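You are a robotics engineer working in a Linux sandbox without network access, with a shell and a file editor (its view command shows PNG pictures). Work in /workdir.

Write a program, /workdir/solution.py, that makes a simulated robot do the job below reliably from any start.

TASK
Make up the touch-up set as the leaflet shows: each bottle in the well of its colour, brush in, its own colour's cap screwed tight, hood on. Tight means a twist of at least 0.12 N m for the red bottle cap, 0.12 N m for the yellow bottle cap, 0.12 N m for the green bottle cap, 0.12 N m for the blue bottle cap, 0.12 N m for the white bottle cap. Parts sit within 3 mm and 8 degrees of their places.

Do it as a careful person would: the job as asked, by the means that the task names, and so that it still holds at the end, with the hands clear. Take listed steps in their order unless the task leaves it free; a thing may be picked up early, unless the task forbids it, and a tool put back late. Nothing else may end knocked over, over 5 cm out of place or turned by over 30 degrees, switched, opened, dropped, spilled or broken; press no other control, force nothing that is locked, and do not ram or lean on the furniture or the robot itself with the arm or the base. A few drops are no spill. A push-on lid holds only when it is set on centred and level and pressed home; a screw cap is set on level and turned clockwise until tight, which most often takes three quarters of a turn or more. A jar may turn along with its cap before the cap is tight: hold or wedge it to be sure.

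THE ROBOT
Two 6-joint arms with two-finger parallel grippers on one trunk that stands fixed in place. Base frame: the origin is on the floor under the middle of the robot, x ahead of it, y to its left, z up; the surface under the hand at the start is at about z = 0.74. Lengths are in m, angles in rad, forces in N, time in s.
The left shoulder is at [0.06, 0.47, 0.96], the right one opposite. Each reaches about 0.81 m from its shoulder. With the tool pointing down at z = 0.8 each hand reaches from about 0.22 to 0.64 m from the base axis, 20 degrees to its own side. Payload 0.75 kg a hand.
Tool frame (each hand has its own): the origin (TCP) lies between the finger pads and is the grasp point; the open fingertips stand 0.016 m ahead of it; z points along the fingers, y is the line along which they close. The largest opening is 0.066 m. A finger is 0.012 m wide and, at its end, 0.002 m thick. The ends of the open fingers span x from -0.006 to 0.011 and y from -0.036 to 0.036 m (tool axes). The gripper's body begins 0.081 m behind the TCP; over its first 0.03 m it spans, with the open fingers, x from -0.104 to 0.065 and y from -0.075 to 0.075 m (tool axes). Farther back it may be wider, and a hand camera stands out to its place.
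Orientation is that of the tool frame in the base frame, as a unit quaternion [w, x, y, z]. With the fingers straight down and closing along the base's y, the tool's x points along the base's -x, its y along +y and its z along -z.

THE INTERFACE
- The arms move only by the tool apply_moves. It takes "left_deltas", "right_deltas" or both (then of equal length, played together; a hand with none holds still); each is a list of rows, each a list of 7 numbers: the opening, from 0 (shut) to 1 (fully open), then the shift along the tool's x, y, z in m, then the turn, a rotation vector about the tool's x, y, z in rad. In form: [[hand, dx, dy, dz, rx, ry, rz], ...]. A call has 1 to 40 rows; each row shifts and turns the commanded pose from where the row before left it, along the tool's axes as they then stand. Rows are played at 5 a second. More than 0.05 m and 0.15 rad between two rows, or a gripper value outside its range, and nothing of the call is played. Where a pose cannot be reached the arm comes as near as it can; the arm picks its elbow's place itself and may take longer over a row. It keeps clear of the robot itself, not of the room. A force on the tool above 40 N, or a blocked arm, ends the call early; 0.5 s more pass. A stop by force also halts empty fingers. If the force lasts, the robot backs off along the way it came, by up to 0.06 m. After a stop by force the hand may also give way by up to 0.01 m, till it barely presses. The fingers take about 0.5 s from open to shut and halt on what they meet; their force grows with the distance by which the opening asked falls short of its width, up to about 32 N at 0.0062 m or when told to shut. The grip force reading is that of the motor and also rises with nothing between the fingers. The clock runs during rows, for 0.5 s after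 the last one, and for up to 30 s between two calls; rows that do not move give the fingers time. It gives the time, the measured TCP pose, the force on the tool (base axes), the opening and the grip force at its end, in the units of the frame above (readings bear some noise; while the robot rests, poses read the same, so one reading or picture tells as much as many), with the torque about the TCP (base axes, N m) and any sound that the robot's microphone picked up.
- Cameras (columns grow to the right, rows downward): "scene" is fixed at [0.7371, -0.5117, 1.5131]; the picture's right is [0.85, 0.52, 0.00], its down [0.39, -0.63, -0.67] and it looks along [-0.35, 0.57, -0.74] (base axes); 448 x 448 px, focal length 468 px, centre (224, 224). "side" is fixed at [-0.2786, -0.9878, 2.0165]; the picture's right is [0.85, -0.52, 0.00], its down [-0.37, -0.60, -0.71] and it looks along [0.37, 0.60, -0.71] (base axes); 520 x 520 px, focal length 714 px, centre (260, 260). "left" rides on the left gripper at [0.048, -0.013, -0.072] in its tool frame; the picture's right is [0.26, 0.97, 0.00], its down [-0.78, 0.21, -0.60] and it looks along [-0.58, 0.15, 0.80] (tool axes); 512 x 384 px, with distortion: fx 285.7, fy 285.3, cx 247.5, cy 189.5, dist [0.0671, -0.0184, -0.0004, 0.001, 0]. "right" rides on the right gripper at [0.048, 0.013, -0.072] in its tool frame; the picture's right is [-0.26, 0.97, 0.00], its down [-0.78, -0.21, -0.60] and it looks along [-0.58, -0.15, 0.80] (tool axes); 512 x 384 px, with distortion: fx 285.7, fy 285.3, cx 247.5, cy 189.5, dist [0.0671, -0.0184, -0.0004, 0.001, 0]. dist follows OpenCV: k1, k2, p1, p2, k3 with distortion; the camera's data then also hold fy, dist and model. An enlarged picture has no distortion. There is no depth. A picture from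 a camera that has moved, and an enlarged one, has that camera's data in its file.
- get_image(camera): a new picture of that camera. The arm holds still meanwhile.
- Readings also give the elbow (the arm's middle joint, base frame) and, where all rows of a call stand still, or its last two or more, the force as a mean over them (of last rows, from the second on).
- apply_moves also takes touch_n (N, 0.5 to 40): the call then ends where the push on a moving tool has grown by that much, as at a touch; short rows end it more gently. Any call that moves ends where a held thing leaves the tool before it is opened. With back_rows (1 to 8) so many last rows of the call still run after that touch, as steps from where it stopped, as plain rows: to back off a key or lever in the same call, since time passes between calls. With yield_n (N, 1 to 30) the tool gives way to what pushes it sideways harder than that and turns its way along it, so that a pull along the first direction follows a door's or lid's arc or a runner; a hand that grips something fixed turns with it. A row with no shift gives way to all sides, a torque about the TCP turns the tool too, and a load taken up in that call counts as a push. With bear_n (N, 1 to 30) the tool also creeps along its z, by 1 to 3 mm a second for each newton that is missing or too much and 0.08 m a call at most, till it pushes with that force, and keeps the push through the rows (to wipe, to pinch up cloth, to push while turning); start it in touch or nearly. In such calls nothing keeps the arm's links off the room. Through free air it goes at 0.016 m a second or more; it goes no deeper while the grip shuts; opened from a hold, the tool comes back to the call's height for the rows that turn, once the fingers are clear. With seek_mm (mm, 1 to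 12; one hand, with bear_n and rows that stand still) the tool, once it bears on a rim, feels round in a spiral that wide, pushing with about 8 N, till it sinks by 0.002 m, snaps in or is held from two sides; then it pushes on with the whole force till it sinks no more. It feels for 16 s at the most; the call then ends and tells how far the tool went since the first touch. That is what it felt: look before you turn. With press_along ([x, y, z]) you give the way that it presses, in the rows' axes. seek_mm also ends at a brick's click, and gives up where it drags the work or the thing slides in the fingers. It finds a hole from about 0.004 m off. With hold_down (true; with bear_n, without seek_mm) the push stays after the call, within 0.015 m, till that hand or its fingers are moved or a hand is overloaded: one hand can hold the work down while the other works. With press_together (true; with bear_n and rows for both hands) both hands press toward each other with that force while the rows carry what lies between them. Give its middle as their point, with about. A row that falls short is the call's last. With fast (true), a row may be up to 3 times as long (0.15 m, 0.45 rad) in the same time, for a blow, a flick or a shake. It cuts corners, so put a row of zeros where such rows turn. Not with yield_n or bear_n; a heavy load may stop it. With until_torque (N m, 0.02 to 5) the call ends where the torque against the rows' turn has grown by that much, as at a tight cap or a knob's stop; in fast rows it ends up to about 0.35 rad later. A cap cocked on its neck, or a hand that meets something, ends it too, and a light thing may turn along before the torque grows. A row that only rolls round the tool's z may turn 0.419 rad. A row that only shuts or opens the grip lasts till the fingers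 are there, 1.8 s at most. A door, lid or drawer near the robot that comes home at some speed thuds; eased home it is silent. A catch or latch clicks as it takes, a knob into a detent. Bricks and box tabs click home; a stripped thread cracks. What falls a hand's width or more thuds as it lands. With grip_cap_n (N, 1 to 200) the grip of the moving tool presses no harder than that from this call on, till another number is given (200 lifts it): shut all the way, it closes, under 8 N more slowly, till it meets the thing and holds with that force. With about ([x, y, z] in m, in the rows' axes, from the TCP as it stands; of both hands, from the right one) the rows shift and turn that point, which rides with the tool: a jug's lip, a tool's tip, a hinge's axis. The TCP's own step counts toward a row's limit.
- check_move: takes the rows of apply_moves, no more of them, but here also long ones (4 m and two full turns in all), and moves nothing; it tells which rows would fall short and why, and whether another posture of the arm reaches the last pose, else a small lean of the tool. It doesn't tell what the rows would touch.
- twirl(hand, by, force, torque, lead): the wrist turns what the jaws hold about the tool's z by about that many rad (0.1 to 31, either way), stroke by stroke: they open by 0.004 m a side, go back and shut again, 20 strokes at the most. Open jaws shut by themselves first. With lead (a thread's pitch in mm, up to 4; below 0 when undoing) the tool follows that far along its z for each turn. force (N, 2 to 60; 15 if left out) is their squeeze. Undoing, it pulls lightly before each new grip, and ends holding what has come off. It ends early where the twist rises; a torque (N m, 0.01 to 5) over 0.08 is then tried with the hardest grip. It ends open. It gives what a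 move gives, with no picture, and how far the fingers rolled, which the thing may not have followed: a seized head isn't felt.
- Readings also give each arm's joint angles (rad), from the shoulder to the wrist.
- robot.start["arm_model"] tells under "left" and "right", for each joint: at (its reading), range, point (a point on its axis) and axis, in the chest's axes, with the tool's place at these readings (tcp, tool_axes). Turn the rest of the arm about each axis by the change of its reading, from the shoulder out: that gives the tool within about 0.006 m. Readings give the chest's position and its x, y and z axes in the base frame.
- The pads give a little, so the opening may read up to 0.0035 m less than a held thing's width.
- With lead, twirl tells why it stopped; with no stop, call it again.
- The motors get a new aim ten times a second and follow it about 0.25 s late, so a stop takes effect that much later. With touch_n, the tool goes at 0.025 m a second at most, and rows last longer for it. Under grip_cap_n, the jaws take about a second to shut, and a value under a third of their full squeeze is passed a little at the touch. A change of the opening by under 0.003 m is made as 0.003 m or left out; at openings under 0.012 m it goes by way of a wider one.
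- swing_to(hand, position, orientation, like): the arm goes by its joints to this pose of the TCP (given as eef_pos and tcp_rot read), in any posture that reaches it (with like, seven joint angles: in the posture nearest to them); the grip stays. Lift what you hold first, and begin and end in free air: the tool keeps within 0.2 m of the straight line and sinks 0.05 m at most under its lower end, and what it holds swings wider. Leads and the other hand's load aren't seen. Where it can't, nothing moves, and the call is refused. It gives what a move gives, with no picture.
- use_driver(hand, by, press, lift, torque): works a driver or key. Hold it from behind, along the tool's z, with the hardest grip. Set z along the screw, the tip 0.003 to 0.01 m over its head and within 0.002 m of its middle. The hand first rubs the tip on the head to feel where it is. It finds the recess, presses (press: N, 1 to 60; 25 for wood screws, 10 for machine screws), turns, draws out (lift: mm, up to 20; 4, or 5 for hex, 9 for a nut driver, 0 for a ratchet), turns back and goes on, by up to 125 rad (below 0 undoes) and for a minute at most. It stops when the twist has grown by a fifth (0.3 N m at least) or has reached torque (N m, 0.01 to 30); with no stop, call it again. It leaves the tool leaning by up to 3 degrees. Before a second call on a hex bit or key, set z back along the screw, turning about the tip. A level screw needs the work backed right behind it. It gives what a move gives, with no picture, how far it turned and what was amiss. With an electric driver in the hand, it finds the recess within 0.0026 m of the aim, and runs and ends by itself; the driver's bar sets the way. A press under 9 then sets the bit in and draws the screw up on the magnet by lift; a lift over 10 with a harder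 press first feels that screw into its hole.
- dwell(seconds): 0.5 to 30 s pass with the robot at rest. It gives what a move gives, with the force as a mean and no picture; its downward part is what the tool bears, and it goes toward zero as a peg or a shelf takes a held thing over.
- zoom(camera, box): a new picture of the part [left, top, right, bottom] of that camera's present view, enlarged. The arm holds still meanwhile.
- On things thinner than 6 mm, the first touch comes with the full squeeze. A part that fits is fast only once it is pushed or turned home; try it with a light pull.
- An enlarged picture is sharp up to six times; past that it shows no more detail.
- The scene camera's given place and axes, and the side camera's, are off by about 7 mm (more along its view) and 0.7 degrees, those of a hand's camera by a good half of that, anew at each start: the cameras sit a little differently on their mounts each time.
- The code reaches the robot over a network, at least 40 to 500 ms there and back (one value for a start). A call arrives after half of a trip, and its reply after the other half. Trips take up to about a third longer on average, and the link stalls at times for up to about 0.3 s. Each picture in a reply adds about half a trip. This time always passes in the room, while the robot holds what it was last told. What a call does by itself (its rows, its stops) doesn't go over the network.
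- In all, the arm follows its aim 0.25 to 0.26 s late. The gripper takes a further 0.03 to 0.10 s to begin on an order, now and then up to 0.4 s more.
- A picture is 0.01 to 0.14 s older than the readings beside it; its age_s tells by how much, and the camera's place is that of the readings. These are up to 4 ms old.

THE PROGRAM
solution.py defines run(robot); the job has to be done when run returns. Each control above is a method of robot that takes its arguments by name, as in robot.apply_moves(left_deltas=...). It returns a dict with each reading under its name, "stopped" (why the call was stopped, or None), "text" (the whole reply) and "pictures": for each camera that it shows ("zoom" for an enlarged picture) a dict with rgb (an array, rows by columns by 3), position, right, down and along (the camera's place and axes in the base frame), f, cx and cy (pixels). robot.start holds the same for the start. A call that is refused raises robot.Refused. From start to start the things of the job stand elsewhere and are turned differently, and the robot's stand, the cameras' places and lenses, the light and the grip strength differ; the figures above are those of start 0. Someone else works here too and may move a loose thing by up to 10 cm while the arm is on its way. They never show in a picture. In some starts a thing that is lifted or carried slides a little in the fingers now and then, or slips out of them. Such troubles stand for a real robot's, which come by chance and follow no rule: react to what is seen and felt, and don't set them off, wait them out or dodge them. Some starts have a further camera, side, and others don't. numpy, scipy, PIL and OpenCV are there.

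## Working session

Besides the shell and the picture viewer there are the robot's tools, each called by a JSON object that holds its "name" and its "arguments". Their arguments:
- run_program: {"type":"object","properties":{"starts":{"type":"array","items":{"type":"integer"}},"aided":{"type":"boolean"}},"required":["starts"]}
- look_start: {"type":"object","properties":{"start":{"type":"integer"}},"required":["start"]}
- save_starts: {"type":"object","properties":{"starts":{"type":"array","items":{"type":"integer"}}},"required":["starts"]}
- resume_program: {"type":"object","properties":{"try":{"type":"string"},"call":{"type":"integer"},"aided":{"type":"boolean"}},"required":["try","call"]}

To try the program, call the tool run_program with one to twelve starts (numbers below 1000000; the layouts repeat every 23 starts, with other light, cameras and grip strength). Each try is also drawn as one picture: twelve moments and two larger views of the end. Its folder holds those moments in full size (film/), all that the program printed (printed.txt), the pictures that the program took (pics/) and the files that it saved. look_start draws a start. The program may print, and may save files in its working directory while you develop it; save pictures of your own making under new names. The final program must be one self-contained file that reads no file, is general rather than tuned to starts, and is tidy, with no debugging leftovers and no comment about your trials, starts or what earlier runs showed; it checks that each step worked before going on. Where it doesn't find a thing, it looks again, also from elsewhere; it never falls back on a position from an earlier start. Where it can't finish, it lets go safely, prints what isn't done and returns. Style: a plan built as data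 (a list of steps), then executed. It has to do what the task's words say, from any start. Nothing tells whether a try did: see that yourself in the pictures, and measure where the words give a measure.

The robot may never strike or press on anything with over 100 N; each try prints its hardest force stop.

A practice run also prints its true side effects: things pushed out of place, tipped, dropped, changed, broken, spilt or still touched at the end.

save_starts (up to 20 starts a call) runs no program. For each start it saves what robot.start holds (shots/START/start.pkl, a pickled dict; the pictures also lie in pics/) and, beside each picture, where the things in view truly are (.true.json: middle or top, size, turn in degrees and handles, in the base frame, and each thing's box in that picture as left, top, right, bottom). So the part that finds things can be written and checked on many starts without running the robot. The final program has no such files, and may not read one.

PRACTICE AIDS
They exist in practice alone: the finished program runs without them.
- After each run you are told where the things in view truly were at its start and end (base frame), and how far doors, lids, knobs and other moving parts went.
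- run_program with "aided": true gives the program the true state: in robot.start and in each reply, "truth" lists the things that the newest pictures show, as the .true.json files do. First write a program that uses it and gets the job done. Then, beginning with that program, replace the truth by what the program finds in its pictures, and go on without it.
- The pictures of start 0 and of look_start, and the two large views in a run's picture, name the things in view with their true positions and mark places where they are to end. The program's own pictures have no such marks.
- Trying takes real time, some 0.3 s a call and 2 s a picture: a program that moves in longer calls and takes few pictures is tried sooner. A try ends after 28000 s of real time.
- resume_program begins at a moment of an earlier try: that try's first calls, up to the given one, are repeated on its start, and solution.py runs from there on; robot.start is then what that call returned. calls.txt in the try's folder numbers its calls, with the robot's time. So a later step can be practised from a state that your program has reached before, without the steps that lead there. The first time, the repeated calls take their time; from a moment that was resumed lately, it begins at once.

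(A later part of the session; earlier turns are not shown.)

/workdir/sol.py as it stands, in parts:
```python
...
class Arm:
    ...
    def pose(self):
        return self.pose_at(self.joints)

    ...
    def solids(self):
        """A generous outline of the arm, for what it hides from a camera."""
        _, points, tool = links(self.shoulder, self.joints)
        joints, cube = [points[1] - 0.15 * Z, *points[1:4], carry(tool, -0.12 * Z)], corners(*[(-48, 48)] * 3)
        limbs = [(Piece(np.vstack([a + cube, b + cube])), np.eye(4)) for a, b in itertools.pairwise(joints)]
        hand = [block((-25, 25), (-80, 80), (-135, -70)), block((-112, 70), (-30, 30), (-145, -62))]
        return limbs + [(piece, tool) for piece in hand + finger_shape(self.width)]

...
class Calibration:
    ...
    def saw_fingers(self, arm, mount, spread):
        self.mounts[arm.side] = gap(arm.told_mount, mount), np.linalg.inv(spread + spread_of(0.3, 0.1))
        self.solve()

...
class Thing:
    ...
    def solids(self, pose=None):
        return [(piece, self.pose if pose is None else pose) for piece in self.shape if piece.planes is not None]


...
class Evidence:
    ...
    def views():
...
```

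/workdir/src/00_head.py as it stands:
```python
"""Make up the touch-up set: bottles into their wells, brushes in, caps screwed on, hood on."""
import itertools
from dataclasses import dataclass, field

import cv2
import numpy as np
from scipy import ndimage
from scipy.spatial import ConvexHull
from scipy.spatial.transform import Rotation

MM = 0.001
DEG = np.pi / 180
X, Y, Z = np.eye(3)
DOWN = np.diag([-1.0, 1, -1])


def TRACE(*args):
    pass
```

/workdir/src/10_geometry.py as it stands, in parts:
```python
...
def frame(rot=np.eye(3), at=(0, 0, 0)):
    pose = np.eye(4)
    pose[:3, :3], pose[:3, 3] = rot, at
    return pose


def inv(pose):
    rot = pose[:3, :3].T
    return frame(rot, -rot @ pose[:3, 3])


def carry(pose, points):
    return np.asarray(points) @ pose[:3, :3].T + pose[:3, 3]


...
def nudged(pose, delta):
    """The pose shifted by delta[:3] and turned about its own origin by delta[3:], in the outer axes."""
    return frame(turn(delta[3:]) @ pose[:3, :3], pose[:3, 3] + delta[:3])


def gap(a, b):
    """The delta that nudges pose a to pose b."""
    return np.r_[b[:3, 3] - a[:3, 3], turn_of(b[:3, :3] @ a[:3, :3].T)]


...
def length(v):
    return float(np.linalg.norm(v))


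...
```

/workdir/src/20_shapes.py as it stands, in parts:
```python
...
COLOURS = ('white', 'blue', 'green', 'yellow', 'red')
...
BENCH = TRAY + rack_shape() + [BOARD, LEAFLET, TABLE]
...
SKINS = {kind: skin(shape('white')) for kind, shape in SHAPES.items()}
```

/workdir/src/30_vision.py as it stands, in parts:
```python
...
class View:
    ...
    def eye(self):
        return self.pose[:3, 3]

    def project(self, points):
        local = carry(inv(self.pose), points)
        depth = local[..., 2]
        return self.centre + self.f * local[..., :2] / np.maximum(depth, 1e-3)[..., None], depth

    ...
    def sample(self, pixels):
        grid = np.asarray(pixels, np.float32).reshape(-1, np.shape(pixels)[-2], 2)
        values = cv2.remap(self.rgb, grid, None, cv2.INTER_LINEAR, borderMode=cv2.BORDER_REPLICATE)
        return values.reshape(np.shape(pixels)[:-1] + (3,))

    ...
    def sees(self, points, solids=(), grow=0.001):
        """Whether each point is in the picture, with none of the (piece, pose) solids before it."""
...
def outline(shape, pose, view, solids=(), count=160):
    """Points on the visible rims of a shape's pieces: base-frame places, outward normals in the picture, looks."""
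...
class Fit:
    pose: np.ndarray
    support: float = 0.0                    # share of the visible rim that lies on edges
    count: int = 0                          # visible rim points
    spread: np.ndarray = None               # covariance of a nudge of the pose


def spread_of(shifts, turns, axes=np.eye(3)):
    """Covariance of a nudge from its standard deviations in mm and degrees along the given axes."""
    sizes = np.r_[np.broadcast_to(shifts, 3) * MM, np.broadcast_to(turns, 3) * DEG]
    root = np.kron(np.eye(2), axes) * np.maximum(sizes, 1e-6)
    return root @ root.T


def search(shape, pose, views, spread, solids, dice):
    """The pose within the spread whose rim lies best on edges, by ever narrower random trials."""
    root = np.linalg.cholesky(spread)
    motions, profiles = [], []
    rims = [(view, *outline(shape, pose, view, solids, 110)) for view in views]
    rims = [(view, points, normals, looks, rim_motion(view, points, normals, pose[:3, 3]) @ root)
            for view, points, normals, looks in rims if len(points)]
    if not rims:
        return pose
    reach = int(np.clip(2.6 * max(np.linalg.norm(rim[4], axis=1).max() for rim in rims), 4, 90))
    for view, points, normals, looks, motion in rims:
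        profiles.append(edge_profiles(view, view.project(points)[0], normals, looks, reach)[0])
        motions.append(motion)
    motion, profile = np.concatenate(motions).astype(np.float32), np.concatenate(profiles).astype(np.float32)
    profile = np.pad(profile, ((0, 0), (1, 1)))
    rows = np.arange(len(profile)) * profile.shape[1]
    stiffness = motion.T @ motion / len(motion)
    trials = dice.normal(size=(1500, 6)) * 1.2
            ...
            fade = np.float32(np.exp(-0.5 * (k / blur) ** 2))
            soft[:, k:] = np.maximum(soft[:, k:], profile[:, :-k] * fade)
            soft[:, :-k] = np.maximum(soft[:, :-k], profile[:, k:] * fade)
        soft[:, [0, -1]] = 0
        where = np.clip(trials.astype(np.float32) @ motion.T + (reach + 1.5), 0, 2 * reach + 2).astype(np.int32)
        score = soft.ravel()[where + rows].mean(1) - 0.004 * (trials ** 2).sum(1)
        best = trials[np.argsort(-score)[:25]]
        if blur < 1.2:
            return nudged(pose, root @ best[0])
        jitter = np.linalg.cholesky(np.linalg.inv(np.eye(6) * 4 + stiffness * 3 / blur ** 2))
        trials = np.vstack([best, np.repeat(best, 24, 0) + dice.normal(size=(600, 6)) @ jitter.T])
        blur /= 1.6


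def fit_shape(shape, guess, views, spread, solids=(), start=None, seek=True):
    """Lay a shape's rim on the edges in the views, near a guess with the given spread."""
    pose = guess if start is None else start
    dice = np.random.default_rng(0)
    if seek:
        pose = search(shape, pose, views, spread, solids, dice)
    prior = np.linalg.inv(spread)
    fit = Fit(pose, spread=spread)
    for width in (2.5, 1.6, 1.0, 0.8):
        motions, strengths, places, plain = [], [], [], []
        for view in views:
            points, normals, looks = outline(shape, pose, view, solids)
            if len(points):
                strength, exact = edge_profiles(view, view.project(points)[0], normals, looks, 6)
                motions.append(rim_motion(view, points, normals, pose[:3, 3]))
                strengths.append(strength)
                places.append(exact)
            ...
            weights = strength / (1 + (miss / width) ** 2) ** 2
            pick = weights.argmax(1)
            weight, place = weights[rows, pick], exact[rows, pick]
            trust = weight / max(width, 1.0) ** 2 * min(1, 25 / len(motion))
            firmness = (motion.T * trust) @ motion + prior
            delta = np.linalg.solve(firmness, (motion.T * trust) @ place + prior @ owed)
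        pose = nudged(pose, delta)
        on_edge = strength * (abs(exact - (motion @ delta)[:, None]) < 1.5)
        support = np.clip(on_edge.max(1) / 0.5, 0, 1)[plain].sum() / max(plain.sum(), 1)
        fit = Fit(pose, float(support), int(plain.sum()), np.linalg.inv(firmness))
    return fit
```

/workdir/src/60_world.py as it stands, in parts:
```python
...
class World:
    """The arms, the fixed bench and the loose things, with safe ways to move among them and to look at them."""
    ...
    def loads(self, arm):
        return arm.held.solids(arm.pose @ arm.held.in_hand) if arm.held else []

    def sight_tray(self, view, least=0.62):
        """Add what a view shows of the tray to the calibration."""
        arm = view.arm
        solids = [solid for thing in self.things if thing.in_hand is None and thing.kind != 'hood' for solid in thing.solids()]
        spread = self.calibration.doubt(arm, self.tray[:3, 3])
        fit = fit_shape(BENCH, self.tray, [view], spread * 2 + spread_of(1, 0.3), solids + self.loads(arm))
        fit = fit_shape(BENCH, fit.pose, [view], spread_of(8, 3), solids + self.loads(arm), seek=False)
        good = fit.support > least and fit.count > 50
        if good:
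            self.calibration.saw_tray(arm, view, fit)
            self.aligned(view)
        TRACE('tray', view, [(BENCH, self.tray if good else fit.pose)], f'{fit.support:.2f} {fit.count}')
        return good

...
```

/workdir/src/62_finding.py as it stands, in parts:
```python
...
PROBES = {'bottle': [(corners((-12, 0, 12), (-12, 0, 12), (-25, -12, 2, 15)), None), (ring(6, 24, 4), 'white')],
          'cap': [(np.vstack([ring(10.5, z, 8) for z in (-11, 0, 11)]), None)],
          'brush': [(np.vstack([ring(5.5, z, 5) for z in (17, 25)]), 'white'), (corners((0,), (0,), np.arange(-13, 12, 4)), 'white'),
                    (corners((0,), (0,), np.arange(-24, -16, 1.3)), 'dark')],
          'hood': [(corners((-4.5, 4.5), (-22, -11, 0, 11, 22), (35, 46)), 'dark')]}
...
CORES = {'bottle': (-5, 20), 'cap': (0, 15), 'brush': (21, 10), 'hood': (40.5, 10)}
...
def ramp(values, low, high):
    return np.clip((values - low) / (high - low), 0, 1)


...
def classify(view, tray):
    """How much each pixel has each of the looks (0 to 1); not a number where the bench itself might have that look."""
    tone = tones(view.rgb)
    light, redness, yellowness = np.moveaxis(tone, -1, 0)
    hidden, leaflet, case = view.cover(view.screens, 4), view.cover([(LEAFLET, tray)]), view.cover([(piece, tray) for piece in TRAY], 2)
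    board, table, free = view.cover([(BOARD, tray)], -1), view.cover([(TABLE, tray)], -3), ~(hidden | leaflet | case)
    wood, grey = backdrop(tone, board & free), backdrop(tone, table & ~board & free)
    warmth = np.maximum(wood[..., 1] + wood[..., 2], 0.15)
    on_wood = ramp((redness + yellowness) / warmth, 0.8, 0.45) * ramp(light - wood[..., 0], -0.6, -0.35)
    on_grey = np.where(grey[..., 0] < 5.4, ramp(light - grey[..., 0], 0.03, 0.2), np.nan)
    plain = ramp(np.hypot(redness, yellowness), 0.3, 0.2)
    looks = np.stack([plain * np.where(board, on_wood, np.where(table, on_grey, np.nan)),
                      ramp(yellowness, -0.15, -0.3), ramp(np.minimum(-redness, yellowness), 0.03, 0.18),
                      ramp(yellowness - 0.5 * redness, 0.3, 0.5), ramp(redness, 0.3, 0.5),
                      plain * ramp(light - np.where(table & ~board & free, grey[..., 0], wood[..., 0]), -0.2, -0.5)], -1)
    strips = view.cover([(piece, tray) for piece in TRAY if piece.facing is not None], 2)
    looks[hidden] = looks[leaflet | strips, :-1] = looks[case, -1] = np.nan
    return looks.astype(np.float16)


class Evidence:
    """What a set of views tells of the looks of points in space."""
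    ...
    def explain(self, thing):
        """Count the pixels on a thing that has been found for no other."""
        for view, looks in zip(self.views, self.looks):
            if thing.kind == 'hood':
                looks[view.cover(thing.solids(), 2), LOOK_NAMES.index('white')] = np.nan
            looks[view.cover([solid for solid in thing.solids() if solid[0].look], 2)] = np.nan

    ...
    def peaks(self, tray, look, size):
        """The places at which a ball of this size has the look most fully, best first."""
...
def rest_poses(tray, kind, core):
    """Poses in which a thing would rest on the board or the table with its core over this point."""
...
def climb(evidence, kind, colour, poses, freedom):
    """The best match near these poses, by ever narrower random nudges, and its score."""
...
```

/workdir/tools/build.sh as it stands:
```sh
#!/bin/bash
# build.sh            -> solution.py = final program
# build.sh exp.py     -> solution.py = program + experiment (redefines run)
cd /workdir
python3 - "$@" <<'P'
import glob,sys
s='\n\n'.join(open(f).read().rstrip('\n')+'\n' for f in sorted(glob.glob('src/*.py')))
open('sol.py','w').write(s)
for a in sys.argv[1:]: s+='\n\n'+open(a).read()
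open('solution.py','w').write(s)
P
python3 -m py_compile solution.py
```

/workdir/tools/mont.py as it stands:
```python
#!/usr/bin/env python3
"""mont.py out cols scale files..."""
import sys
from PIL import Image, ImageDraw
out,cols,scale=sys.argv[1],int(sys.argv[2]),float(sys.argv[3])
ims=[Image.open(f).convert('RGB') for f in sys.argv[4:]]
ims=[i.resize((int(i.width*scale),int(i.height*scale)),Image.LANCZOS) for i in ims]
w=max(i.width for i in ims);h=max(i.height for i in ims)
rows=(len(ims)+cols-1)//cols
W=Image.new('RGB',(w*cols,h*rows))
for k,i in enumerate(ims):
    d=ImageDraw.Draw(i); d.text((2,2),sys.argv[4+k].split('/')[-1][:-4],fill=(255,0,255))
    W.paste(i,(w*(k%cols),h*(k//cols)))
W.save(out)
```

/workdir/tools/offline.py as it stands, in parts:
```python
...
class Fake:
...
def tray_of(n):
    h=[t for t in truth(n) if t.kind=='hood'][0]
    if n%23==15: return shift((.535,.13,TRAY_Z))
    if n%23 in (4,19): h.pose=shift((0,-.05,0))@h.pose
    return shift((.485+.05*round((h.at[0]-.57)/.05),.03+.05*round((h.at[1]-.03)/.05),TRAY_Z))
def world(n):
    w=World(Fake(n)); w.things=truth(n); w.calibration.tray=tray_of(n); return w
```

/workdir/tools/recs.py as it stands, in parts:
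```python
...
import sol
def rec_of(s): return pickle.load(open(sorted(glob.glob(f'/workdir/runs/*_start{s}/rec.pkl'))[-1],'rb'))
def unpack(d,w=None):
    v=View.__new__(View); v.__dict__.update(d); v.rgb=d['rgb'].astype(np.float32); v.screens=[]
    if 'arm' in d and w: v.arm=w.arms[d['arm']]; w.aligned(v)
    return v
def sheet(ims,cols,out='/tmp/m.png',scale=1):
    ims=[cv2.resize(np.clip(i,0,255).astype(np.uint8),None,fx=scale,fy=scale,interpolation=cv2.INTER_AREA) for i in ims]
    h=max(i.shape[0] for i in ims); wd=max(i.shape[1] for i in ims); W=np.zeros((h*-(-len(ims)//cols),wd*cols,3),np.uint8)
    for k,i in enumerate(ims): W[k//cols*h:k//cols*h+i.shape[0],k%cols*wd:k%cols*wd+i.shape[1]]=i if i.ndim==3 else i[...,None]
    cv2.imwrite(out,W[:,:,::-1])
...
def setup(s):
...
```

View /tmp/m.png

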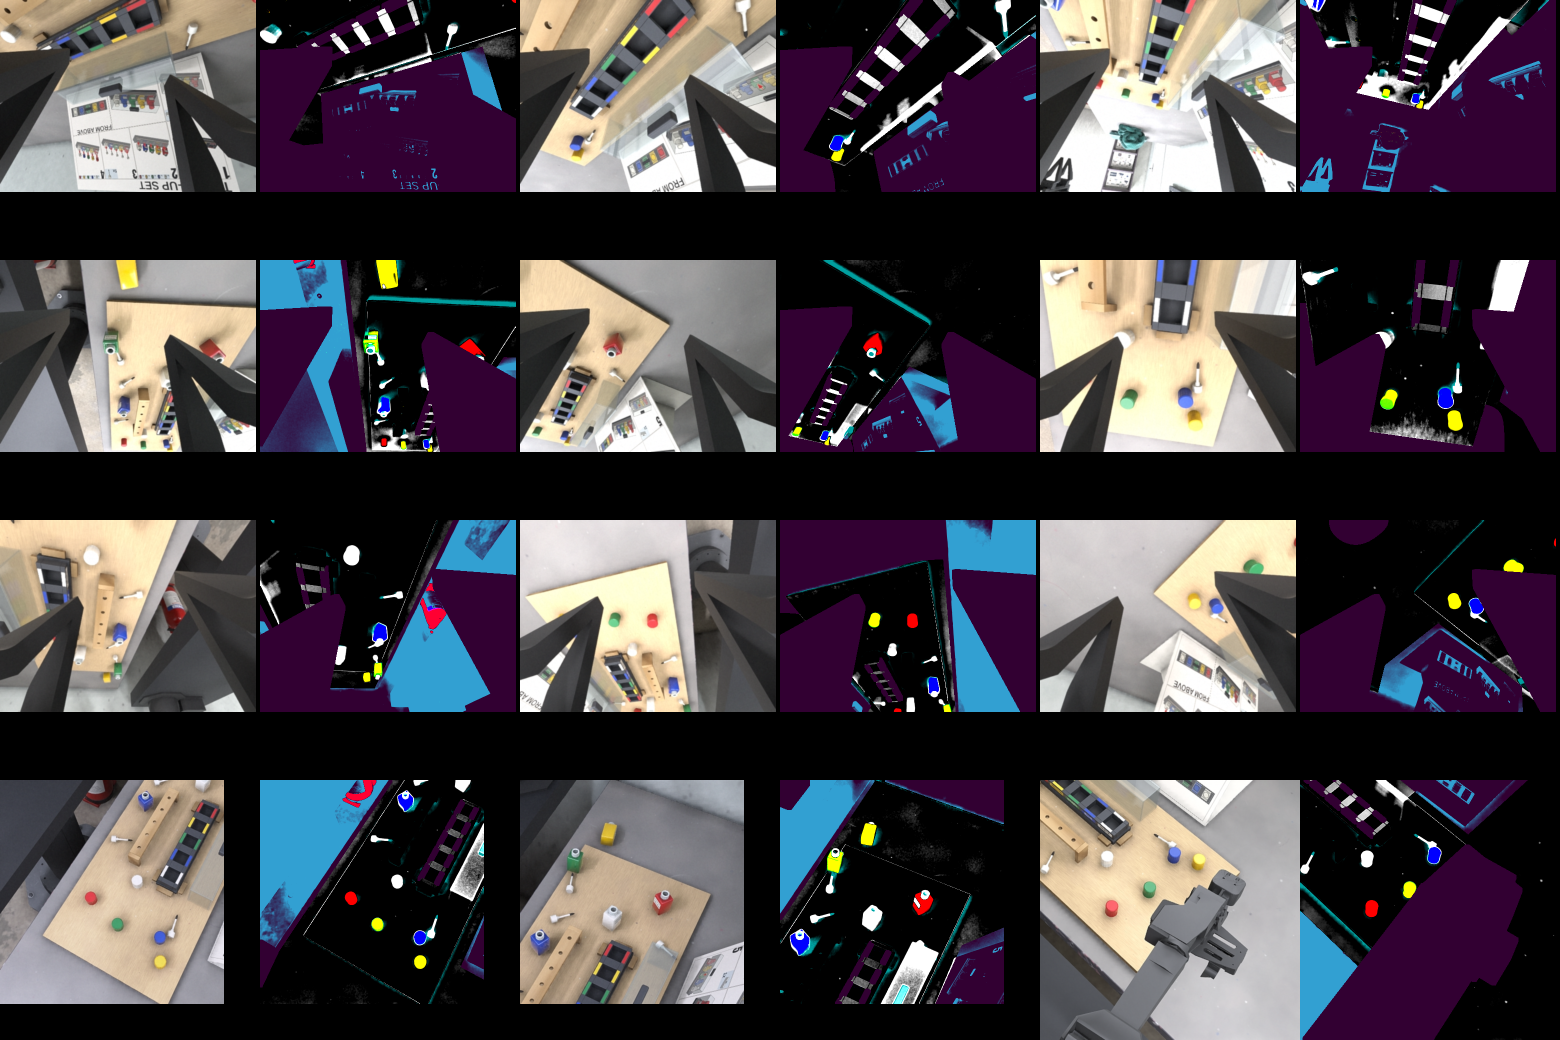

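```bash
cd /workdir; python3 - <<'P'
s=open('src/62_finding.py').read()
s=s.replace('''    warmth = np.maximum(wood[..., 1] + wood[..., 2], 0.15)
    on_wood = ramp((redness + yellowness) / warmth, 0.8, 0.45) * ramp(light - wood[..., 0], -0.6, -0.35)
''','''    warmth = wood[..., 1] + wood[..., 2]
    on_wood = ramp((redness + yellowness) / np.where(warmth > 0.13, warmth, np.nan), 0.8, 0.45)
    on_wood *= ramp(light - wood[..., 0] - 0.35 * case, -0.6, -0.35)
''')
s=s.replace("ramp(yellowness - 0.5 * redness, 0.3, 0.5), ramp(redness, 0.3, 0.5),","ramp(yellowness - 0.5 * redness, 0.3, 0.5) * ramp(redness, -0.12, -0.04), ramp(redness, 0.3, 0.5),")
s+='''

def best_views(views, thing, solids, most=5):
    """The views that show a thing largest."""
    points = carry(thing.pose, SKINS[thing.kind][::5] if thing.kind != 'hood' else PROBES['hood'][0][0])
    worth = np.array([view.sees(points, solids).mean() * min(view.f * MM / length(view.eye - thing.at), 2) for view in views])
    return [views[k] for k in np.argsort(-worth)[:most] if worth[k] > 0.25]


def best_match(world, evidence, kind, colour, core):
    """The thing that matches the views best with its core near this point, and the match's score."""
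    rest, score = climb(evidence, kind, colour, rest_poses(world.tray, kind, core), np.array([1, 1, 0, 0, 0, 1]))
    rots = Rotation.random(300, random_state=0).as_matrix()
    tumbled = np.array([frame(rot, core - rot[:, 2] * CORES[kind][0] * MM) for rot in rots])
    free, free_score = climb(evidence, kind, colour, np.concatenate([rest[None], tumbled]), np.ones(6))
    return (rest, score), (free, free_score)
'''
open('src/62_finding.py','w').write(s)
P
tools/build.sh
cat > /tmp/s5.py <<'P'
import sys; sys.path.insert(0,'/workdir/tools')
from recs import *
for s in map(int,sys.argv[1:]):
    w,true,hand,fixed,zooms=setup(s); views=hand+fixed; w.things=[]; w.unexplored=[]
    t0=time.time(); E=Evidence(w,views); print('==',s)
    order=[('bottle',c) for c in COLOURS[1:]]+[('cap',c) for c in COLOURS[1:]]+[('hood','dark'),('bottle','white'),('cap','white'),('brush','white')]
    for kind,col in order:
        P=E.peaks(w.tray,col,CORES[kind][1])[:12 if kind=='brush' else 4]
        res=[]
        for p in P:
            out=''; (a,sa),(b,sb)=best_match(w,E,kind,col,p)
            th=Thing(kind,col,a); sol_=w.solids(); vs=best_views(views,th,sol_)
            f=fit_shape(th.shape,a,vs,spread_of((2,2,1),(1,1,6)),sol_)
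            g=fit_shape(th.shape,b,vs,spread_of(2.5,7),sol_)
            near=min((t for t in true if t.kind==kind and (t.colour==col or kind=='hood')),key=lambda t:length(t.at-f.pose[:3,3]))
            d=length(near.at-f.pose[:3,3])*1e3
            res.append((sa,f'{"*" if d<6 else ""}{sa:.2f}/{f.support:.2f}|{sb:.2f}/{g.support:.2f}'+(f' d{d:.1f},{length(near.at-g.pose[:3,3])*1e3:.1f}' if d<15 else ''),f.pose))
        res.sort(key=lambda r:-r[0]); n=5 if kind=='brush' else 1
        print(kind,col,'  '.join(r[1] for r in res[:n+2+(n>1)]))
        for r in res[:n]: th=Thing(kind,col,r[2]); w.things.append(th); E.explain(th)
    print(time.time()-t0)
P
python3 /tmp/s5.py 100 103 & python3 /tmp/s5.py 102 105 > /tmp/o2; wait; cat /tmp/o2
```

```text
== 100
bottle blue *0.67/0.87|0.68/0.88 d0.5,0.4  0.47/0.17|0.48/0.17  0.39/0.13|0.43/0.14
bottle green *0.65/0.75|0.66/0.54 d1.1,4.2  0.44/0.11|0.49/0.16  0.41/0.18|0.55/0.35
bottle yellow *0.76/0.84|0.76/0.83 d0.9,0.9  0.49/0.10|0.51/0.10
bottle red *0.77/0.89|0.77/0.90 d1.7,1.7  0.38/0.13|0.41/0.19  0.10/0.07|0.29/0.11
cap blue *0.97/0.95|0.97/0.95 d0.5,0.5  0.49/0.11|0.84/0.38 d11.7,5.4
cap green *0.95/1.00|0.95/1.00 d0.4,0.4
cap yellow *0.97/0.85|0.97/0.52 d0.2,2.3  0.01/0.01|0.34/0.16
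cap red *0.72/0.96|0.72/0.96 d0.3,0.6  0.22/0.12|0.34/0.13  0.01/0.03|0.50/0.16
hood dark 0.65/0.57|0.68/0.69 d12.2,8.8  0.33/0.23|0.48/0.44  0.28/0.13|0.46/0.57
bottle white *0.86/0.86|0.88/0.83 d1.8,1.8  0.40/0.16|0.43/0.17  0.39/0.07|0.43/0.14
cap white *0.75/0.94|0.76/0.91 d0.6,0.8  0.68/0.31|0.73/0.32  0.65/0.26|0.69/0.28
brush white *0.89/0.88|0.90/0.87 d1.3,1.3  *0.88/0.86|0.89/0.88 d0.1,0.4  *0.87/0.85|0.89/0.91 d0.5,1.6  *0.85/0.92|0.86/0.94 d0.3,0.9  0.63/0.45|0.87/0.84  0.52/0.18|0.59/0.29  0.52/0.18|0.57/0.23  0.44/0.14|0.62/0.39
93.50712299346924
== 103
bottle blue *0.78/0.96|0.79/0.96 d0.8,0.6  0.50/0.11|0.50/0.05  0.34/0.30|0.57/0.29
bottle green *0.68/0.78|0.69/0.83 d0.4,1.2  0.42/0.10|0.44/0.06  0.16/0.10|0.27/0.07
bottle yellow *0.70/0.88|0.70/0.91 d0.1,0.8  *0.70/0.89|0.70/0.91 d0.1,0.7  0.47/0.09|0.49/0.06
bottle red *0.71/0.89|0.71/0.91 d0.3,0.4  0.50/0.09|0.52/0.12  0.33/0.13|0.45/0.18
cap blue *0.95/0.97|0.95/0.57 d0.5,1.7
cap green *0.88/0.95|0.88/0.99 d0.4,1.2  0.15/0.06|0.47/0.14
cap yellow *0.87/0.89|0.88/0.88 d0.4,0.6  0.01/0.06|0.69/0.18
cap red *0.98/0.98|0.98/0.98 d0.3,0.4  0.35/0.14|0.83/0.31  0.18/0.11|0.34/0.12
hood dark *0.89/1.00|0.89/1.00 d0.5,2.9  0.75/0.55|0.82/1.00 d10.9,74.6  0.44/0.20|0.64/0.33
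bottle white *0.84/0.78|0.89/0.48 d0.5,2.7  0.46/0.09|0.47/0.16  0.30/0.11|0.32/0.16
cap white *0.88/0.87|0.89/0.73 d1.2,2.0  0.48/0.28|0.51/0.23  0.46/0.14|0.47/0.18
brush white *0.92/0.93|0.92/0.93 d0.4,0.5  *0.92/0.93|0.92/0.94 d0.4,1.2  *0.90/0.90|0.91/0.91 d0.5,0.7  *0.90/0.90|0.90/0.90 d0.5,0.6  *0.84/0.86|0.84/0.86 d0.5,0.7  0.60/0.47|0.88/0.97  0.55/0.13|0.81/0.18  0.55/0.13|0.81/0.18
92.59081053733826
== 102
bottle blue *0.68/0.83|0.69/0.81 d0.2,0.4  0.43/0.11|0.43/0.14  0.35/0.14|0.36/0.20
bottle green *0.76/0.78|0.77/0.75 d0.9,1.9  0.47/0.18|0.49/0.14  0.40/0.11|0.46/0.14
bottle yellow *0.77/0.87|0.80/0.85 d0.7,1.8  0.31/0.12|0.31/0.13
bottle red *0.72/0.90|0.73/0.82 d0.9,2.7  0.42/0.07|0.43/0.14  0.33/0.11|0.39/0.22
cap blue *0.72/0.61|0.75/0.55 d1.2,3.7  *0.72/0.60|0.75/0.52 d1.2,3.9  *0.65/0.41|0.69/0.39 d2.0,2.7
cap green *0.90/0.98|0.91/0.97 d0.9,1.7  0.53/0.09|0.79/0.41 d11.5,3.8
cap yellow 0.42/0.16|0.45/0.18 d8.9,8.3
cap red *0.83/1.00|0.83/0.98 d0.8,0.8  0.27/0.08|0.38/0.16  0.00/0.10|0.74/0.27
hood dark *0.76/0.96|0.80/0.55 d0.3,32.4  0.66/0.23|0.73/0.33  0.64/0.30|0.77/0.31
bottle white *0.70/0.35|0.76/0.38 d3.4,3.7  0.40/0.05|0.44/0.08  0.36/0.08|0.39/0.12
cap white *0.63/0.58|0.70/0.30 d1.1,13.2  0.45/0.12|0.47/0.08  0.44/0.19|0.45/0.21
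brush white *0.88/0.95|0.89/0.95 d0.1,1.2  *0.74/0.92|0.77/0.91 d0.6,1.3  0.65/0.14|0.70/0.07  0.65/0.17|0.69/0.08  *0.62/0.67|0.63/0.52 d1.0,3.7  0.55/0.35|0.90/0.89  0.46/0.26|0.68/0.32  0.40/0.20|0.61/0.44
95.69194436073303
== 105
bottle blue *0.69/0.86|0.72/0.84 d1.2,1.2  0.44/0.08|0.47/0.17
bottle green *0.73/0.81|0.75/0.80 d0.7,1.8  0.42/0.12|0.43/0.10
bottle yellow *0.73/0.75|0.73/0.77 d0.8,1.1  0.50/0.13|0.50/0.14  0.08/0.09|0.27/0.16
bottle red *0.82/0.88|0.83/0.90 d0.5,1.3  *0.82/0.88|0.82/0.89 d0.5,0.5  0.50/0.08|0.52/0.15
cap blue *0.91/0.86|0.91/0.91 d0.5,0.4
cap green *0.90/0.86|0.90/0.86 d0.7,0.7
cap yellow *0.88/0.36|0.95/0.85 d1.6,1.1
cap red *0.98/0.89|0.98/0.88 d0.9,0.7  0.37/0.07|0.49/0.20  0.00/0.07|0.50/0.02
hood dark *0.81/0.99|0.83/0.85 d1.2,6.9  0.66/0.28|0.69/0.00  0.62/0.31|0.71/0.35
bottle white *0.77/0.74|0.80/0.64 d0.7,2.1  0.57/0.12|0.76/0.21  0.46/0.11|0.67/0.14
cap white *0.82/0.93|0.86/0.35 d0.6,7.7  0.44/0.16|0.45/0.22  0.42/0.14|0.43/0.17
brush white *0.93/0.86|0.93/0.84 d1.3,1.3  *0.91/0.89|0.91/0.88 d0.5,0.7  *0.88/0.88|0.88/0.89 d0.9,1.3  *0.86/0.96|0.86/0.97 d0.9,1.0  *0.71/0.86|0.71/0.86 d0.7,0.7  0.70/0.11|0.80/0.17  0.46/0.11|0.70/0.27  0.42/0.28|0.86/0.53 d14.7,110.1
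88.11792182922363
```

```bash
cd /workdir; cat > /tmp/s6.py <<'P'
import sys; sys.path.insert(0,'/workdir/tools')
from recs import *
s=int(sys.argv[1]); w,true,hand,fixed,zooms=setup(s); views=hand+fixed
E=Evidence(w,views)
pal=np.array([(255,255,255),(0,0,255),(0,255,0),(255,255,0),(255,0,0),(0,160,160)],float); ims=[]
for k in [int(a) for a in sys.argv[2:]]:
    L=E.looks[k].astype(np.float32); im=np.nan_to_num(L)@pal; im[np.isnan(L[...,0])]+=(50,0,50); rgb=views[k].rgb.copy()
    for shape,pose in [(t.shape,t.pose) for t in true]+[(BENCH,w.tray)]:
        for u in views[k].project(outline(shape,pose,views[k],(),60 if shape is not BENCH else 200)[0])[0]: cv2.circle(rgb,tuple((u*16).astype(int)),10,(255,0,255),-1,cv2.LINE_AA,4)
    ims+=[rgb,im]
sheet(ims,4,scale=.72)
print({k:(a.errors/np.r_[[DEG]*6,[MM]*3,[DEG]*3,[MM]*3]).round(1) for k,a in w.arms.items()})
P
python3 /tmp/s6.py 102 10 12 15 18 19 21
```

```text
{'left': array([ 0.3,  0.2, -0.1, -1. , -1.2, -1.4, -2.6, -1.3,  0.5, -0.2,  0.2,  0. , -0.2,  1.3,  0.3]), 'right': array([-0.9, -0.2, -0.2,  0.7, -1. , -1.5, -2.2, -0.9,  2.6,  0.5,  0.3,  0. ,  0.1, -1.2,  0.5])}
```

View /tmp/m.png

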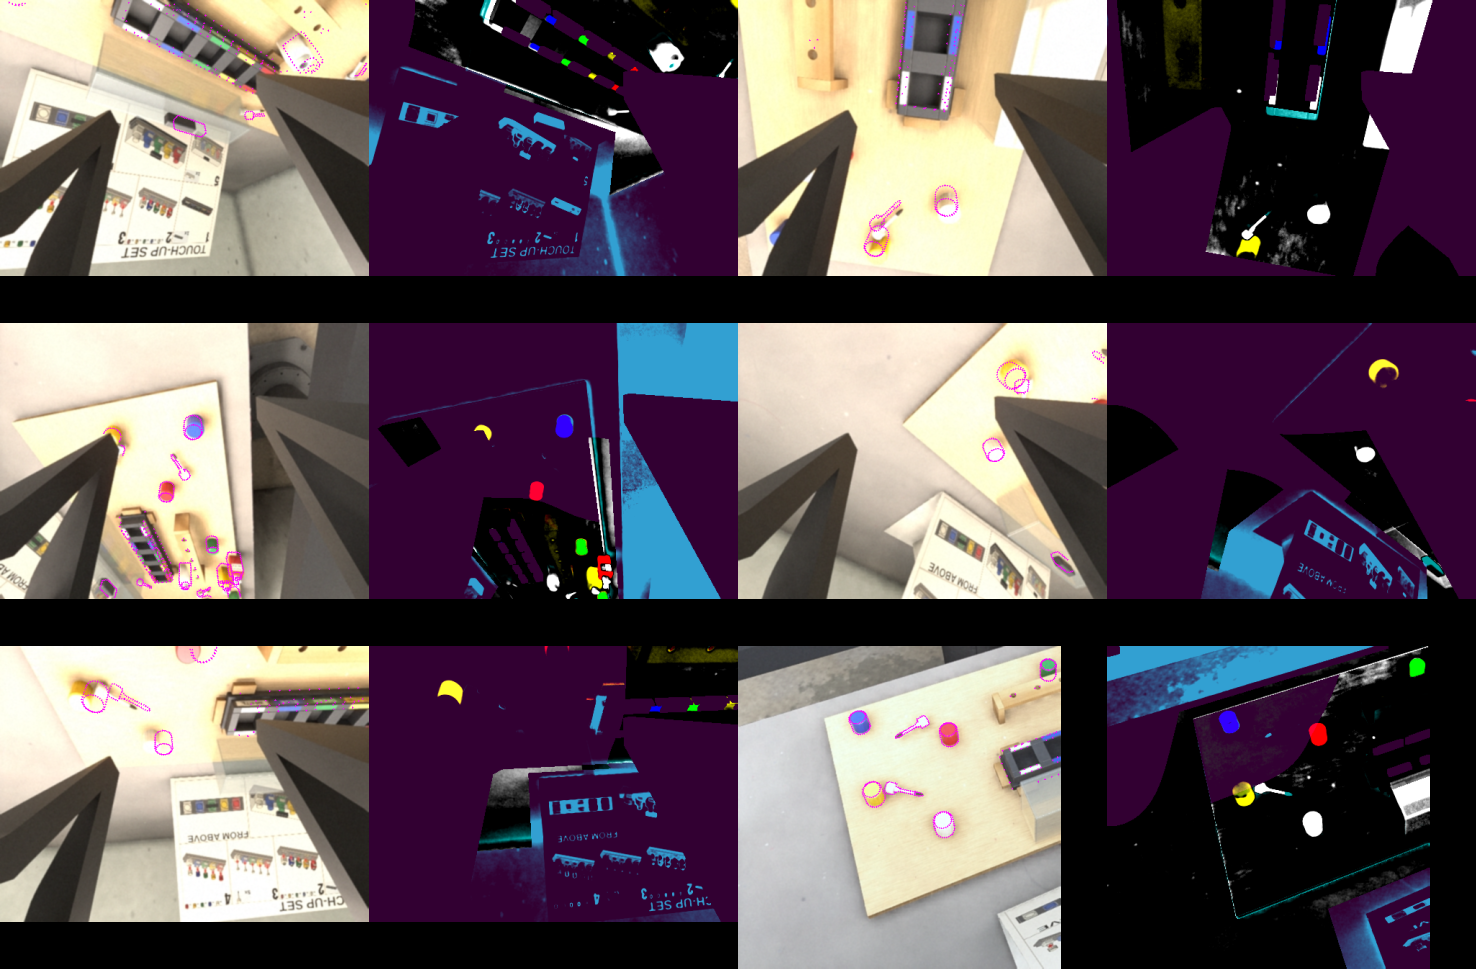

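```bash
cd /workdir; python3 tools/mont.py /tmp/m.png 3 1 runs/020_start102/tr/00{16,17,18}.jpg runs/020_start105/tr/00{16,17}.jpg runs/020_start103/tr/0006.jpg
```

```text
(no output)
```

View /tmp/m.png

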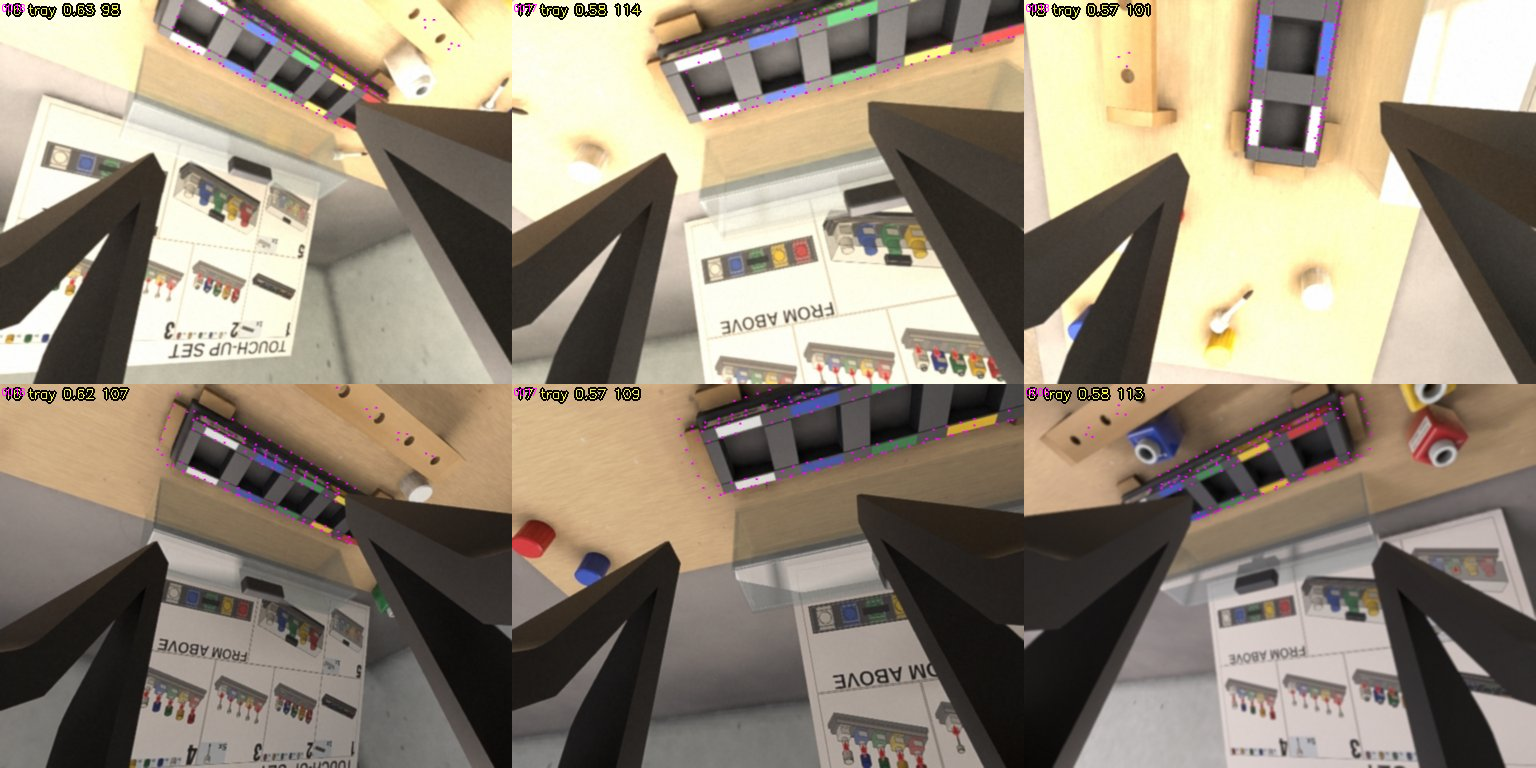

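```bash
cd /workdir; python3 - <<'P'
import sys; sys.path.insert(0,'/workdir/tools')
from recs import *
for s in (101,102,105):
    r=rec_of(s); print(s)
    print(' mean',[int(d['rgb'].mean()) for d in r['hand']])
    print(' p50 ',[int(np.percentile(d['rgb'].mean(-1),50)) for d in r['hand']])
    print(' ctr ',[int(d['rgb'][96:288,128:384].mean()) for d in r['hand']])
    w,true,hand,fixed,zooms=setup(s)
    for P in ((0,-200,-30),(-60,-280,-30),(0,25,0)):
        P=carry(w.tray,np.array([P])*MM); print(' pt  ',[int(v.sample(v.project(P)[0][None])[0,0,2]) if v.sees(P,w.solids()[:-1]+[so for t in true for so in t.solids()],-.001)[0] or (P[0,2]>.78 and v.sees(P)[0]) else 0 for v in hand])
P
```

```text
101
 mean [127, 129, 144, 173, 126, 134, 112, 138, 136, 146, 135, 132, 168, 125, 122, 147, 116, 195, 163, 138]
 p50  [135, 129, 161, 202, 141, 158, 93, 151, 143, 160, 144, 137, 204, 143, 116, 160, 86, 241, 193, 161]
 ctr  [148, 148, 139, 186, 147, 158, 105, 134, 146, 154, 140, 157, 187, 130, 137, 177, 102, 215, 179, 156]
 pt   [0, 0, 0, 0, 0, 0, 0, 0, 0, 0, 0, 0, 0, 0, 0, 0, 0, 0, 0, 0]
 pt   [0, 0, 0, 0, 0, 0, 0, 0, 0, 0, 0, 0, 0, 0, 0, 0, 0, 0, 0, 0]
 pt   [104, 116, 127, 159, 0, 143, 0, 0, 157, 136, 93, 95, 0, 89, 0, 120, 0, 0, 0, 86]
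102
 mean [121, 107, 126, 123, 118, 98, 96, 116, 109, 122, 161, 156, 174, 167, 145, 155, 127, 184, 175, 177]
 p50  [136, 110, 143, 140, 118, 96, 75, 130, 114, 128, 176, 170, 212, 195, 138, 163, 96, 210, 211, 207]
 ctr  [136, 125, 131, 144, 141, 115, 86, 115, 134, 137, 171, 183, 195, 177, 165, 189, 111, 203, 204, 197]
 pt   [0, 0, 0, 0, 0, 0, 0, 0, 0, 0, 0, 0, 0, 0, 0, 0, 0, 0, 0, 0]
 pt   [0, 0, 0, 0, 0, 0, 0, 0, 0, 0, 0, 0, 0, 0, 0, 0, 0, 0, 0, 0]
 pt   [119, 112, 103, 98, 0, 99, 0, 0, 110, 136, 63, 78, 0, 123, 0, 119, 0, 0, 0, 36]
105
 mean [110, 97, 107, 111, 102, 86, 84, 105, 94, 99, 100, 97, 110, 97, 92, 96, 94, 132, 108, 114]
 p50  [124, 98, 119, 123, 101, 87, 63, 116, 93, 104, 111, 103, 129, 115, 75, 85, 67, 152, 124, 129]
 ctr  [120, 115, 108, 123, 123, 103, 75, 98, 108, 109, 100, 119, 133, 103, 104, 124, 78, 140, 122, 122]
 pt   [0, 0, 0, 0, 0, 0, 0, 0, 0, 0, 0, 0, 0, 0, 0, 0, 0, 0, 0, 0]
 pt   [0, 0, 0, 0, 0, 0, 0, 0, 0, 0, 0, 0, 0, 0, 0, 0, 0, 0, 0, 0]
 pt   [95, 92, 89, 89, 0, 88, 0, 0, 105, 96, 74, 74, 0, 68, 0, 75, 0, 0, 0, 81]
```

```bash
cd /workdir; python3 - <<'P'
s=open('src/30_vision.py').read()
s=s.replace('''    spread: np.ndarray = None               # covariance of a nudge of the pose
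''','''    spread: np.ndarray = None               # covariance of a nudge of the pose
    hold: float = 0.0                       # that share for the rim that fixes the pose in its least certain direction
''')
s=s.replace('''        support = np.clip(on_edge.max(1) / 0.5, 0, 1)[plain].sum() / max(plain.sum(), 1)
        fit = Fit(pose, float(support), int(plain.sum()), np.linalg.inv(firmness))
    return fit''','''    support, pushes = np.clip(on_edge.max(1) / 0.5, 0, 1)[plain], motion[plain, :3]
    whole = pushes.T @ pushes
    slack = np.eye(3) * (0.02 * np.trace(whole) + 1)
    hold = linalg.eigvalsh((pushes.T * support) @ pushes + slack, whole + slack)[0]
    return Fit(pose, support.sum() / max(len(support), 1), len(support), np.linalg.inv(firmness), hold)''')
s=s.replace("    fit = Fit(pose, spread=spread)\n    for width","    for width")
s=s.replace('''def search(shape, pose, views, spread, solids, dice):
    """The pose within the spread whose rim lies best on edges, by ever narrower random trials."""''','''def search(shape, pose, views, spread, solids, dice):
    """The pose within the spread whose rim lies best on edges, by ever narrower random trials, and how many pixels it moved."""''')
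s=s.replace('''    if not rims:
        return pose
''','''    if not rims:
        return pose, 0
''')
s=s.replace("            return nudged(pose, root @ best[0])","            return nudged(pose, root @ best[0]), abs(motion @ best[0]).max()")
s=s.replace('''    if seek:
        pose = search(shape, pose, views, spread, solids, dice)
''','''    for _ in range(3 * seek):
        pose, moved = search(shape, pose, views, spread, solids, dice)
        if moved < 5:
            break
''')
open('src/30_vision.py','w').write(s)
s=open('src/00_head.py').read().replace("from scipy import ndimage","from scipy import linalg, ndimage"); open('src/00_head.py','w').write(s)
s=open('src/60_world.py').read().replace("f'{fit.support:.2f} {fit.count}')\n        return good","f'{fit.support:.2f} {fit.count} {fit.hold:.2f}')\n        return good").replace("good = fit.support > least and fit.count > 50","good = fit.support > least and fit.count > 40 and fit.hold > 0.5"); open('src/60_world.py','w').write(s)
P
tools/build.sh
cat > /tmp/s7.py <<'P'
import sys; sys.path.insert(0,'/workdir/tools')
from recs import *
out=[]
sol.TRACE=lambda tag,v=None,i=(),t='': out.append(t.replace(' ','/').replace('0.','.'))
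for s in map(int,sys.argv[1:]):
    r=rec_of(s); f=Fake.__new__(Fake); f.start=r['start']; w=World(f); out.clear()
    w.calibration.guess=w.calibration.tray=r['guess']
    for k,a in w.arms.items(): w.calibration.saw_fingers(a,nudged(a.told_mount,r['errors'][k][6:12]),spread_of(.4,.15))
    for d in r['hand']:
        v=unpack(d,w); v.arm.reading=v.reading; w.sight_tray(v)
    print(s,' '.join(o for o in out if not o.startswith('.00')),(gap(tray_of(s),w.tray)[[0,1,5]]/(MM,MM,DEG)).round(1))
    r['errors']={k:a.errors for k,a in w.arms.items()}; r['tray']=w.tray; pickle.dump(r,open(sorted(glob.glob(f'/workdir/runs/*_start{s}/rec.pkl'))[-1],'wb'))
P
python3 /tmp/s7.py 102 103 105 111 101
```

```text
102 .79/109/.77 .83/151/.82 .89/98/.75 .81/94/.80 .82/64/.79 .79/98/.76 .93/32/.89 .75/99/.72 .86/61/.84 .85/103/.83 .81/128/.80 .73/105/.70 .81/107/.79 .83/61/.79 .84/117/.80 .93/22/.78 .83/69/.72 [6.7 2.2 0.4]
103 .87/102/.86 .81/142/.73 .89/93/.71 .75/100/.74 .78/78/.77 .78/105/.76 .95/32/.92 .75/63/.73 .88/67/.82 .90/103/.87 .89/111/.86 .79/102/.76 .82/111/.80 .89/62/.84 .84/115/.81 1.00/12/1.00 .84/57/.82 [-4.6 -0.6 -0.2]
105 .84/110/.82 .83/149/.74 .90/118/.76 .80/118/.79 .91/46/.88 .80/85/.74 .95/23/.89 .78/129/.73 .93/65/.92 .86/99/.84 .84/103/.83 .66/91/.68 .81/122/.77 .86/64/.79 .82/116/.76 .92/12/.83 .85/67/.83 [-8.4  0.6 -0. ]
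111 .84/101/.80 .85/138/.77 .92/117/.79 .86/96/.84 .81/52/.79 .76/93/.73 .99/31/.99 .79/129/.77 .95/53/.94 .85/98/.81 .86/105/.84 .73/104/.71 .83/111/.80 .89/54/.85 .79/116/.76 .92/13/.81 .86/56/.84 [6.3 0.9 0. ]
101 .74/86/.54 .76/108/.62 .59/104/.34 .54/119/.51 .50/43/.46 .54/99/.50 .85/14/.69 .54/129/.57 .88/40/.73 .85/103/.84 .87/112/.84 .72/101/.70 .82/115/.79 .89/54/.84 .84/117/.81 .86/13/.82 .87/59/.85 [ 17.9 -15.4  -1.7]
```

```bash
cd /workdir; python3 - <<'P'
s=open('src/30_vision.py').read()
s+='''

def fit_well(shape, guess, views, spread, solids=(), tries=8):
    """The best of several fits that set out from here and there within the spread."""
    dice, fits = np.random.default_rng(1), []
    for k in range(tries):
        start = nudged(guess, dice.multivariate_normal(np.zeros(6), spread) * (k > 0))
        fits.append(fit_shape(shape, guess, views, spread, solids, start))
        if fits[-1].support > 0.78 and fits[-1].hold > 0.72 or not fits[0].count:
            break
    return max(fits, key=lambda fit: (fit.support + fit.hold) * min(fit.count / max(fits[0].count, 1) * 1.5, 1))
'''
open('src/30_vision.py','w').write(s)
s=open('src/60_world.py').read()
s=s.replace("fit = fit_shape(BENCH, self.tray, [view], spread * 2 + spread_of(1, 0.3), solids + self.loads(arm))","fit = fit_well(BENCH, self.tray, [view], spread * 2 + spread_of(1, 0.3), solids + self.loads(arm))")
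s=s.replace("def sight_tray(self, view, least=0.62):","def sight_tray(self, view):").replace("fit.support > least and fit.count > 40 and fit.hold > 0.5","fit.support > 0.66 and fit.hold > 0.64 and fit.count > 40")
open('src/60_world.py','w').write(s)
P
tools/build.sh; time python3 /tmp/s7.py 100 101 102 103 104 105 > /tmp/o1 & python3 /tmp/s7.py 106 107 108 109 110 111 >/tmp/o2; wait; cat /tmp/o1 /tmp/o2 | sed -E 's#/[0-9]+/#/#g'
```

```text
100 .88/.73 .87/.79 .89/.74 .83/.81 .83/.82 .83/.80 1.00/1.00 .78/.76 .94/.93 .85/.84 .89/.86 .68/.67 .82/.77 .88/.82 .85/.82 .93/.83 .88/.86 [1.  1.8 0. ]
101 .88/.81 .88/.77 .91/.76 .81/.79 .83/.82 .78/.76 1.00/1.00 .76/.73 .94/.93 .88/.85 .88/.84 .75/.72 .83/.79 .89/.85 .84/.81 .86/.82 .87/.85 [-1.1  2.6  0.5]
102 .80/.78 .82/.81 .89/.75 .81/.80 .82/.79 .79/.76 .93/.89 .75/.71 .86/.84 .85/.83 .81/.80 .73/.70 .81/.79 .82/.78 .84/.80 .93/.81 .83/.71 [6.6 2.3 0.4]
103 .87/.86 .81/.73 .89/.71 .77/.75 .78/.77 .78/.76 .98/.97 .75/.73 .90/.82 .90/.87 .89/.86 .79/.75 .82/.80 .89/.84 .84/.81 1.00/1.00 .84/.82 [-4.6 -0.6 -0.2]
104 .89/.89 .85/.71 .90/.74 .81/.80 .83/.77 .83/.82 .99/.97 .78/.79 .92/.87 .89/.86 .90/.88 .69/.71 .84/.81 .91/.86 .84/.80 1.00/1.00 .89/.87 [ 5.2 -5.3 -0.7]
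105 .84/.82 .83/.74 .90/.68 .80/.79 .91/.88 .80/.74 .95/.89 .78/.73 .93/.92 .86/.85 .84/.83 .65/.67 .80/.76 .86/.79 .82/.76 .92/.83 .85/.83 [-8.3  0.9 -0. ]
106 .89/.88 .84/.77 .88/.67 .78/.76 .86/.85 .80/.77 .99/.98 .79/.77 .90/.87 .87/.86 .84/.81 .73/.71 .80/.76 .89/.85 .86/.81 .93/.83 .88/.86 [-3.5  0.7 -0.1]
107 .85/.72 .90/.88 .90/.60 .82/.80 .85/.82 .73/.70 .90/.90 .93/.90 .90/.89 .91/.81 .96/.94 .88/.83 .82/.76 .89/.77 .86/.84 .90/.84 [ 0.2 -6.3 -0.6]
108 .84/.80 .83/.75 .89/.79 .77/.77 .84/.81 .78/.71 .99/.98 .75/.71 .89/.88 .87/.85 .87/.84 .72/.69 .82/.78 .88/.83 .85/.81 .92/.83 .84/.82 .87/.86 [1.  1.3 0.2]
109 .82/.81 .81/.74 .90/.74 .84/.83 .80/.77 .79/.74 .98/.96 .80/.79 .88/.86 .85/.83 .86/.84 .78/.74 .88/.85 .86/.81 .81/.79 .92/.83 .89/.86 [-0.5 -1.  -0.1]
110 .88/.75 .86/.78 .91/.73 .81/.80 .85/.83 .79/.78 1.00/1.00 .74/.73 .95/.95 .91/.89 .87/.83 .75/.73 .80/.76 .89/.83 .83/.80 .92/.83 .88/.86 [-4.   1.   0.3]
111 .84/.80 .85/.77 .92/.79 .86/.84 .81/.79 .76/.72 .99/.99 .79/.77 .95/.94 .85/.81 .86/.84 .73/.71 .82/.79 .89/.85 .80/.77 .92/.81 .86/.84 [6.2 1.  0. ]
real	0m33.357s
user	0m34.519s
sys	0m0.358s
```

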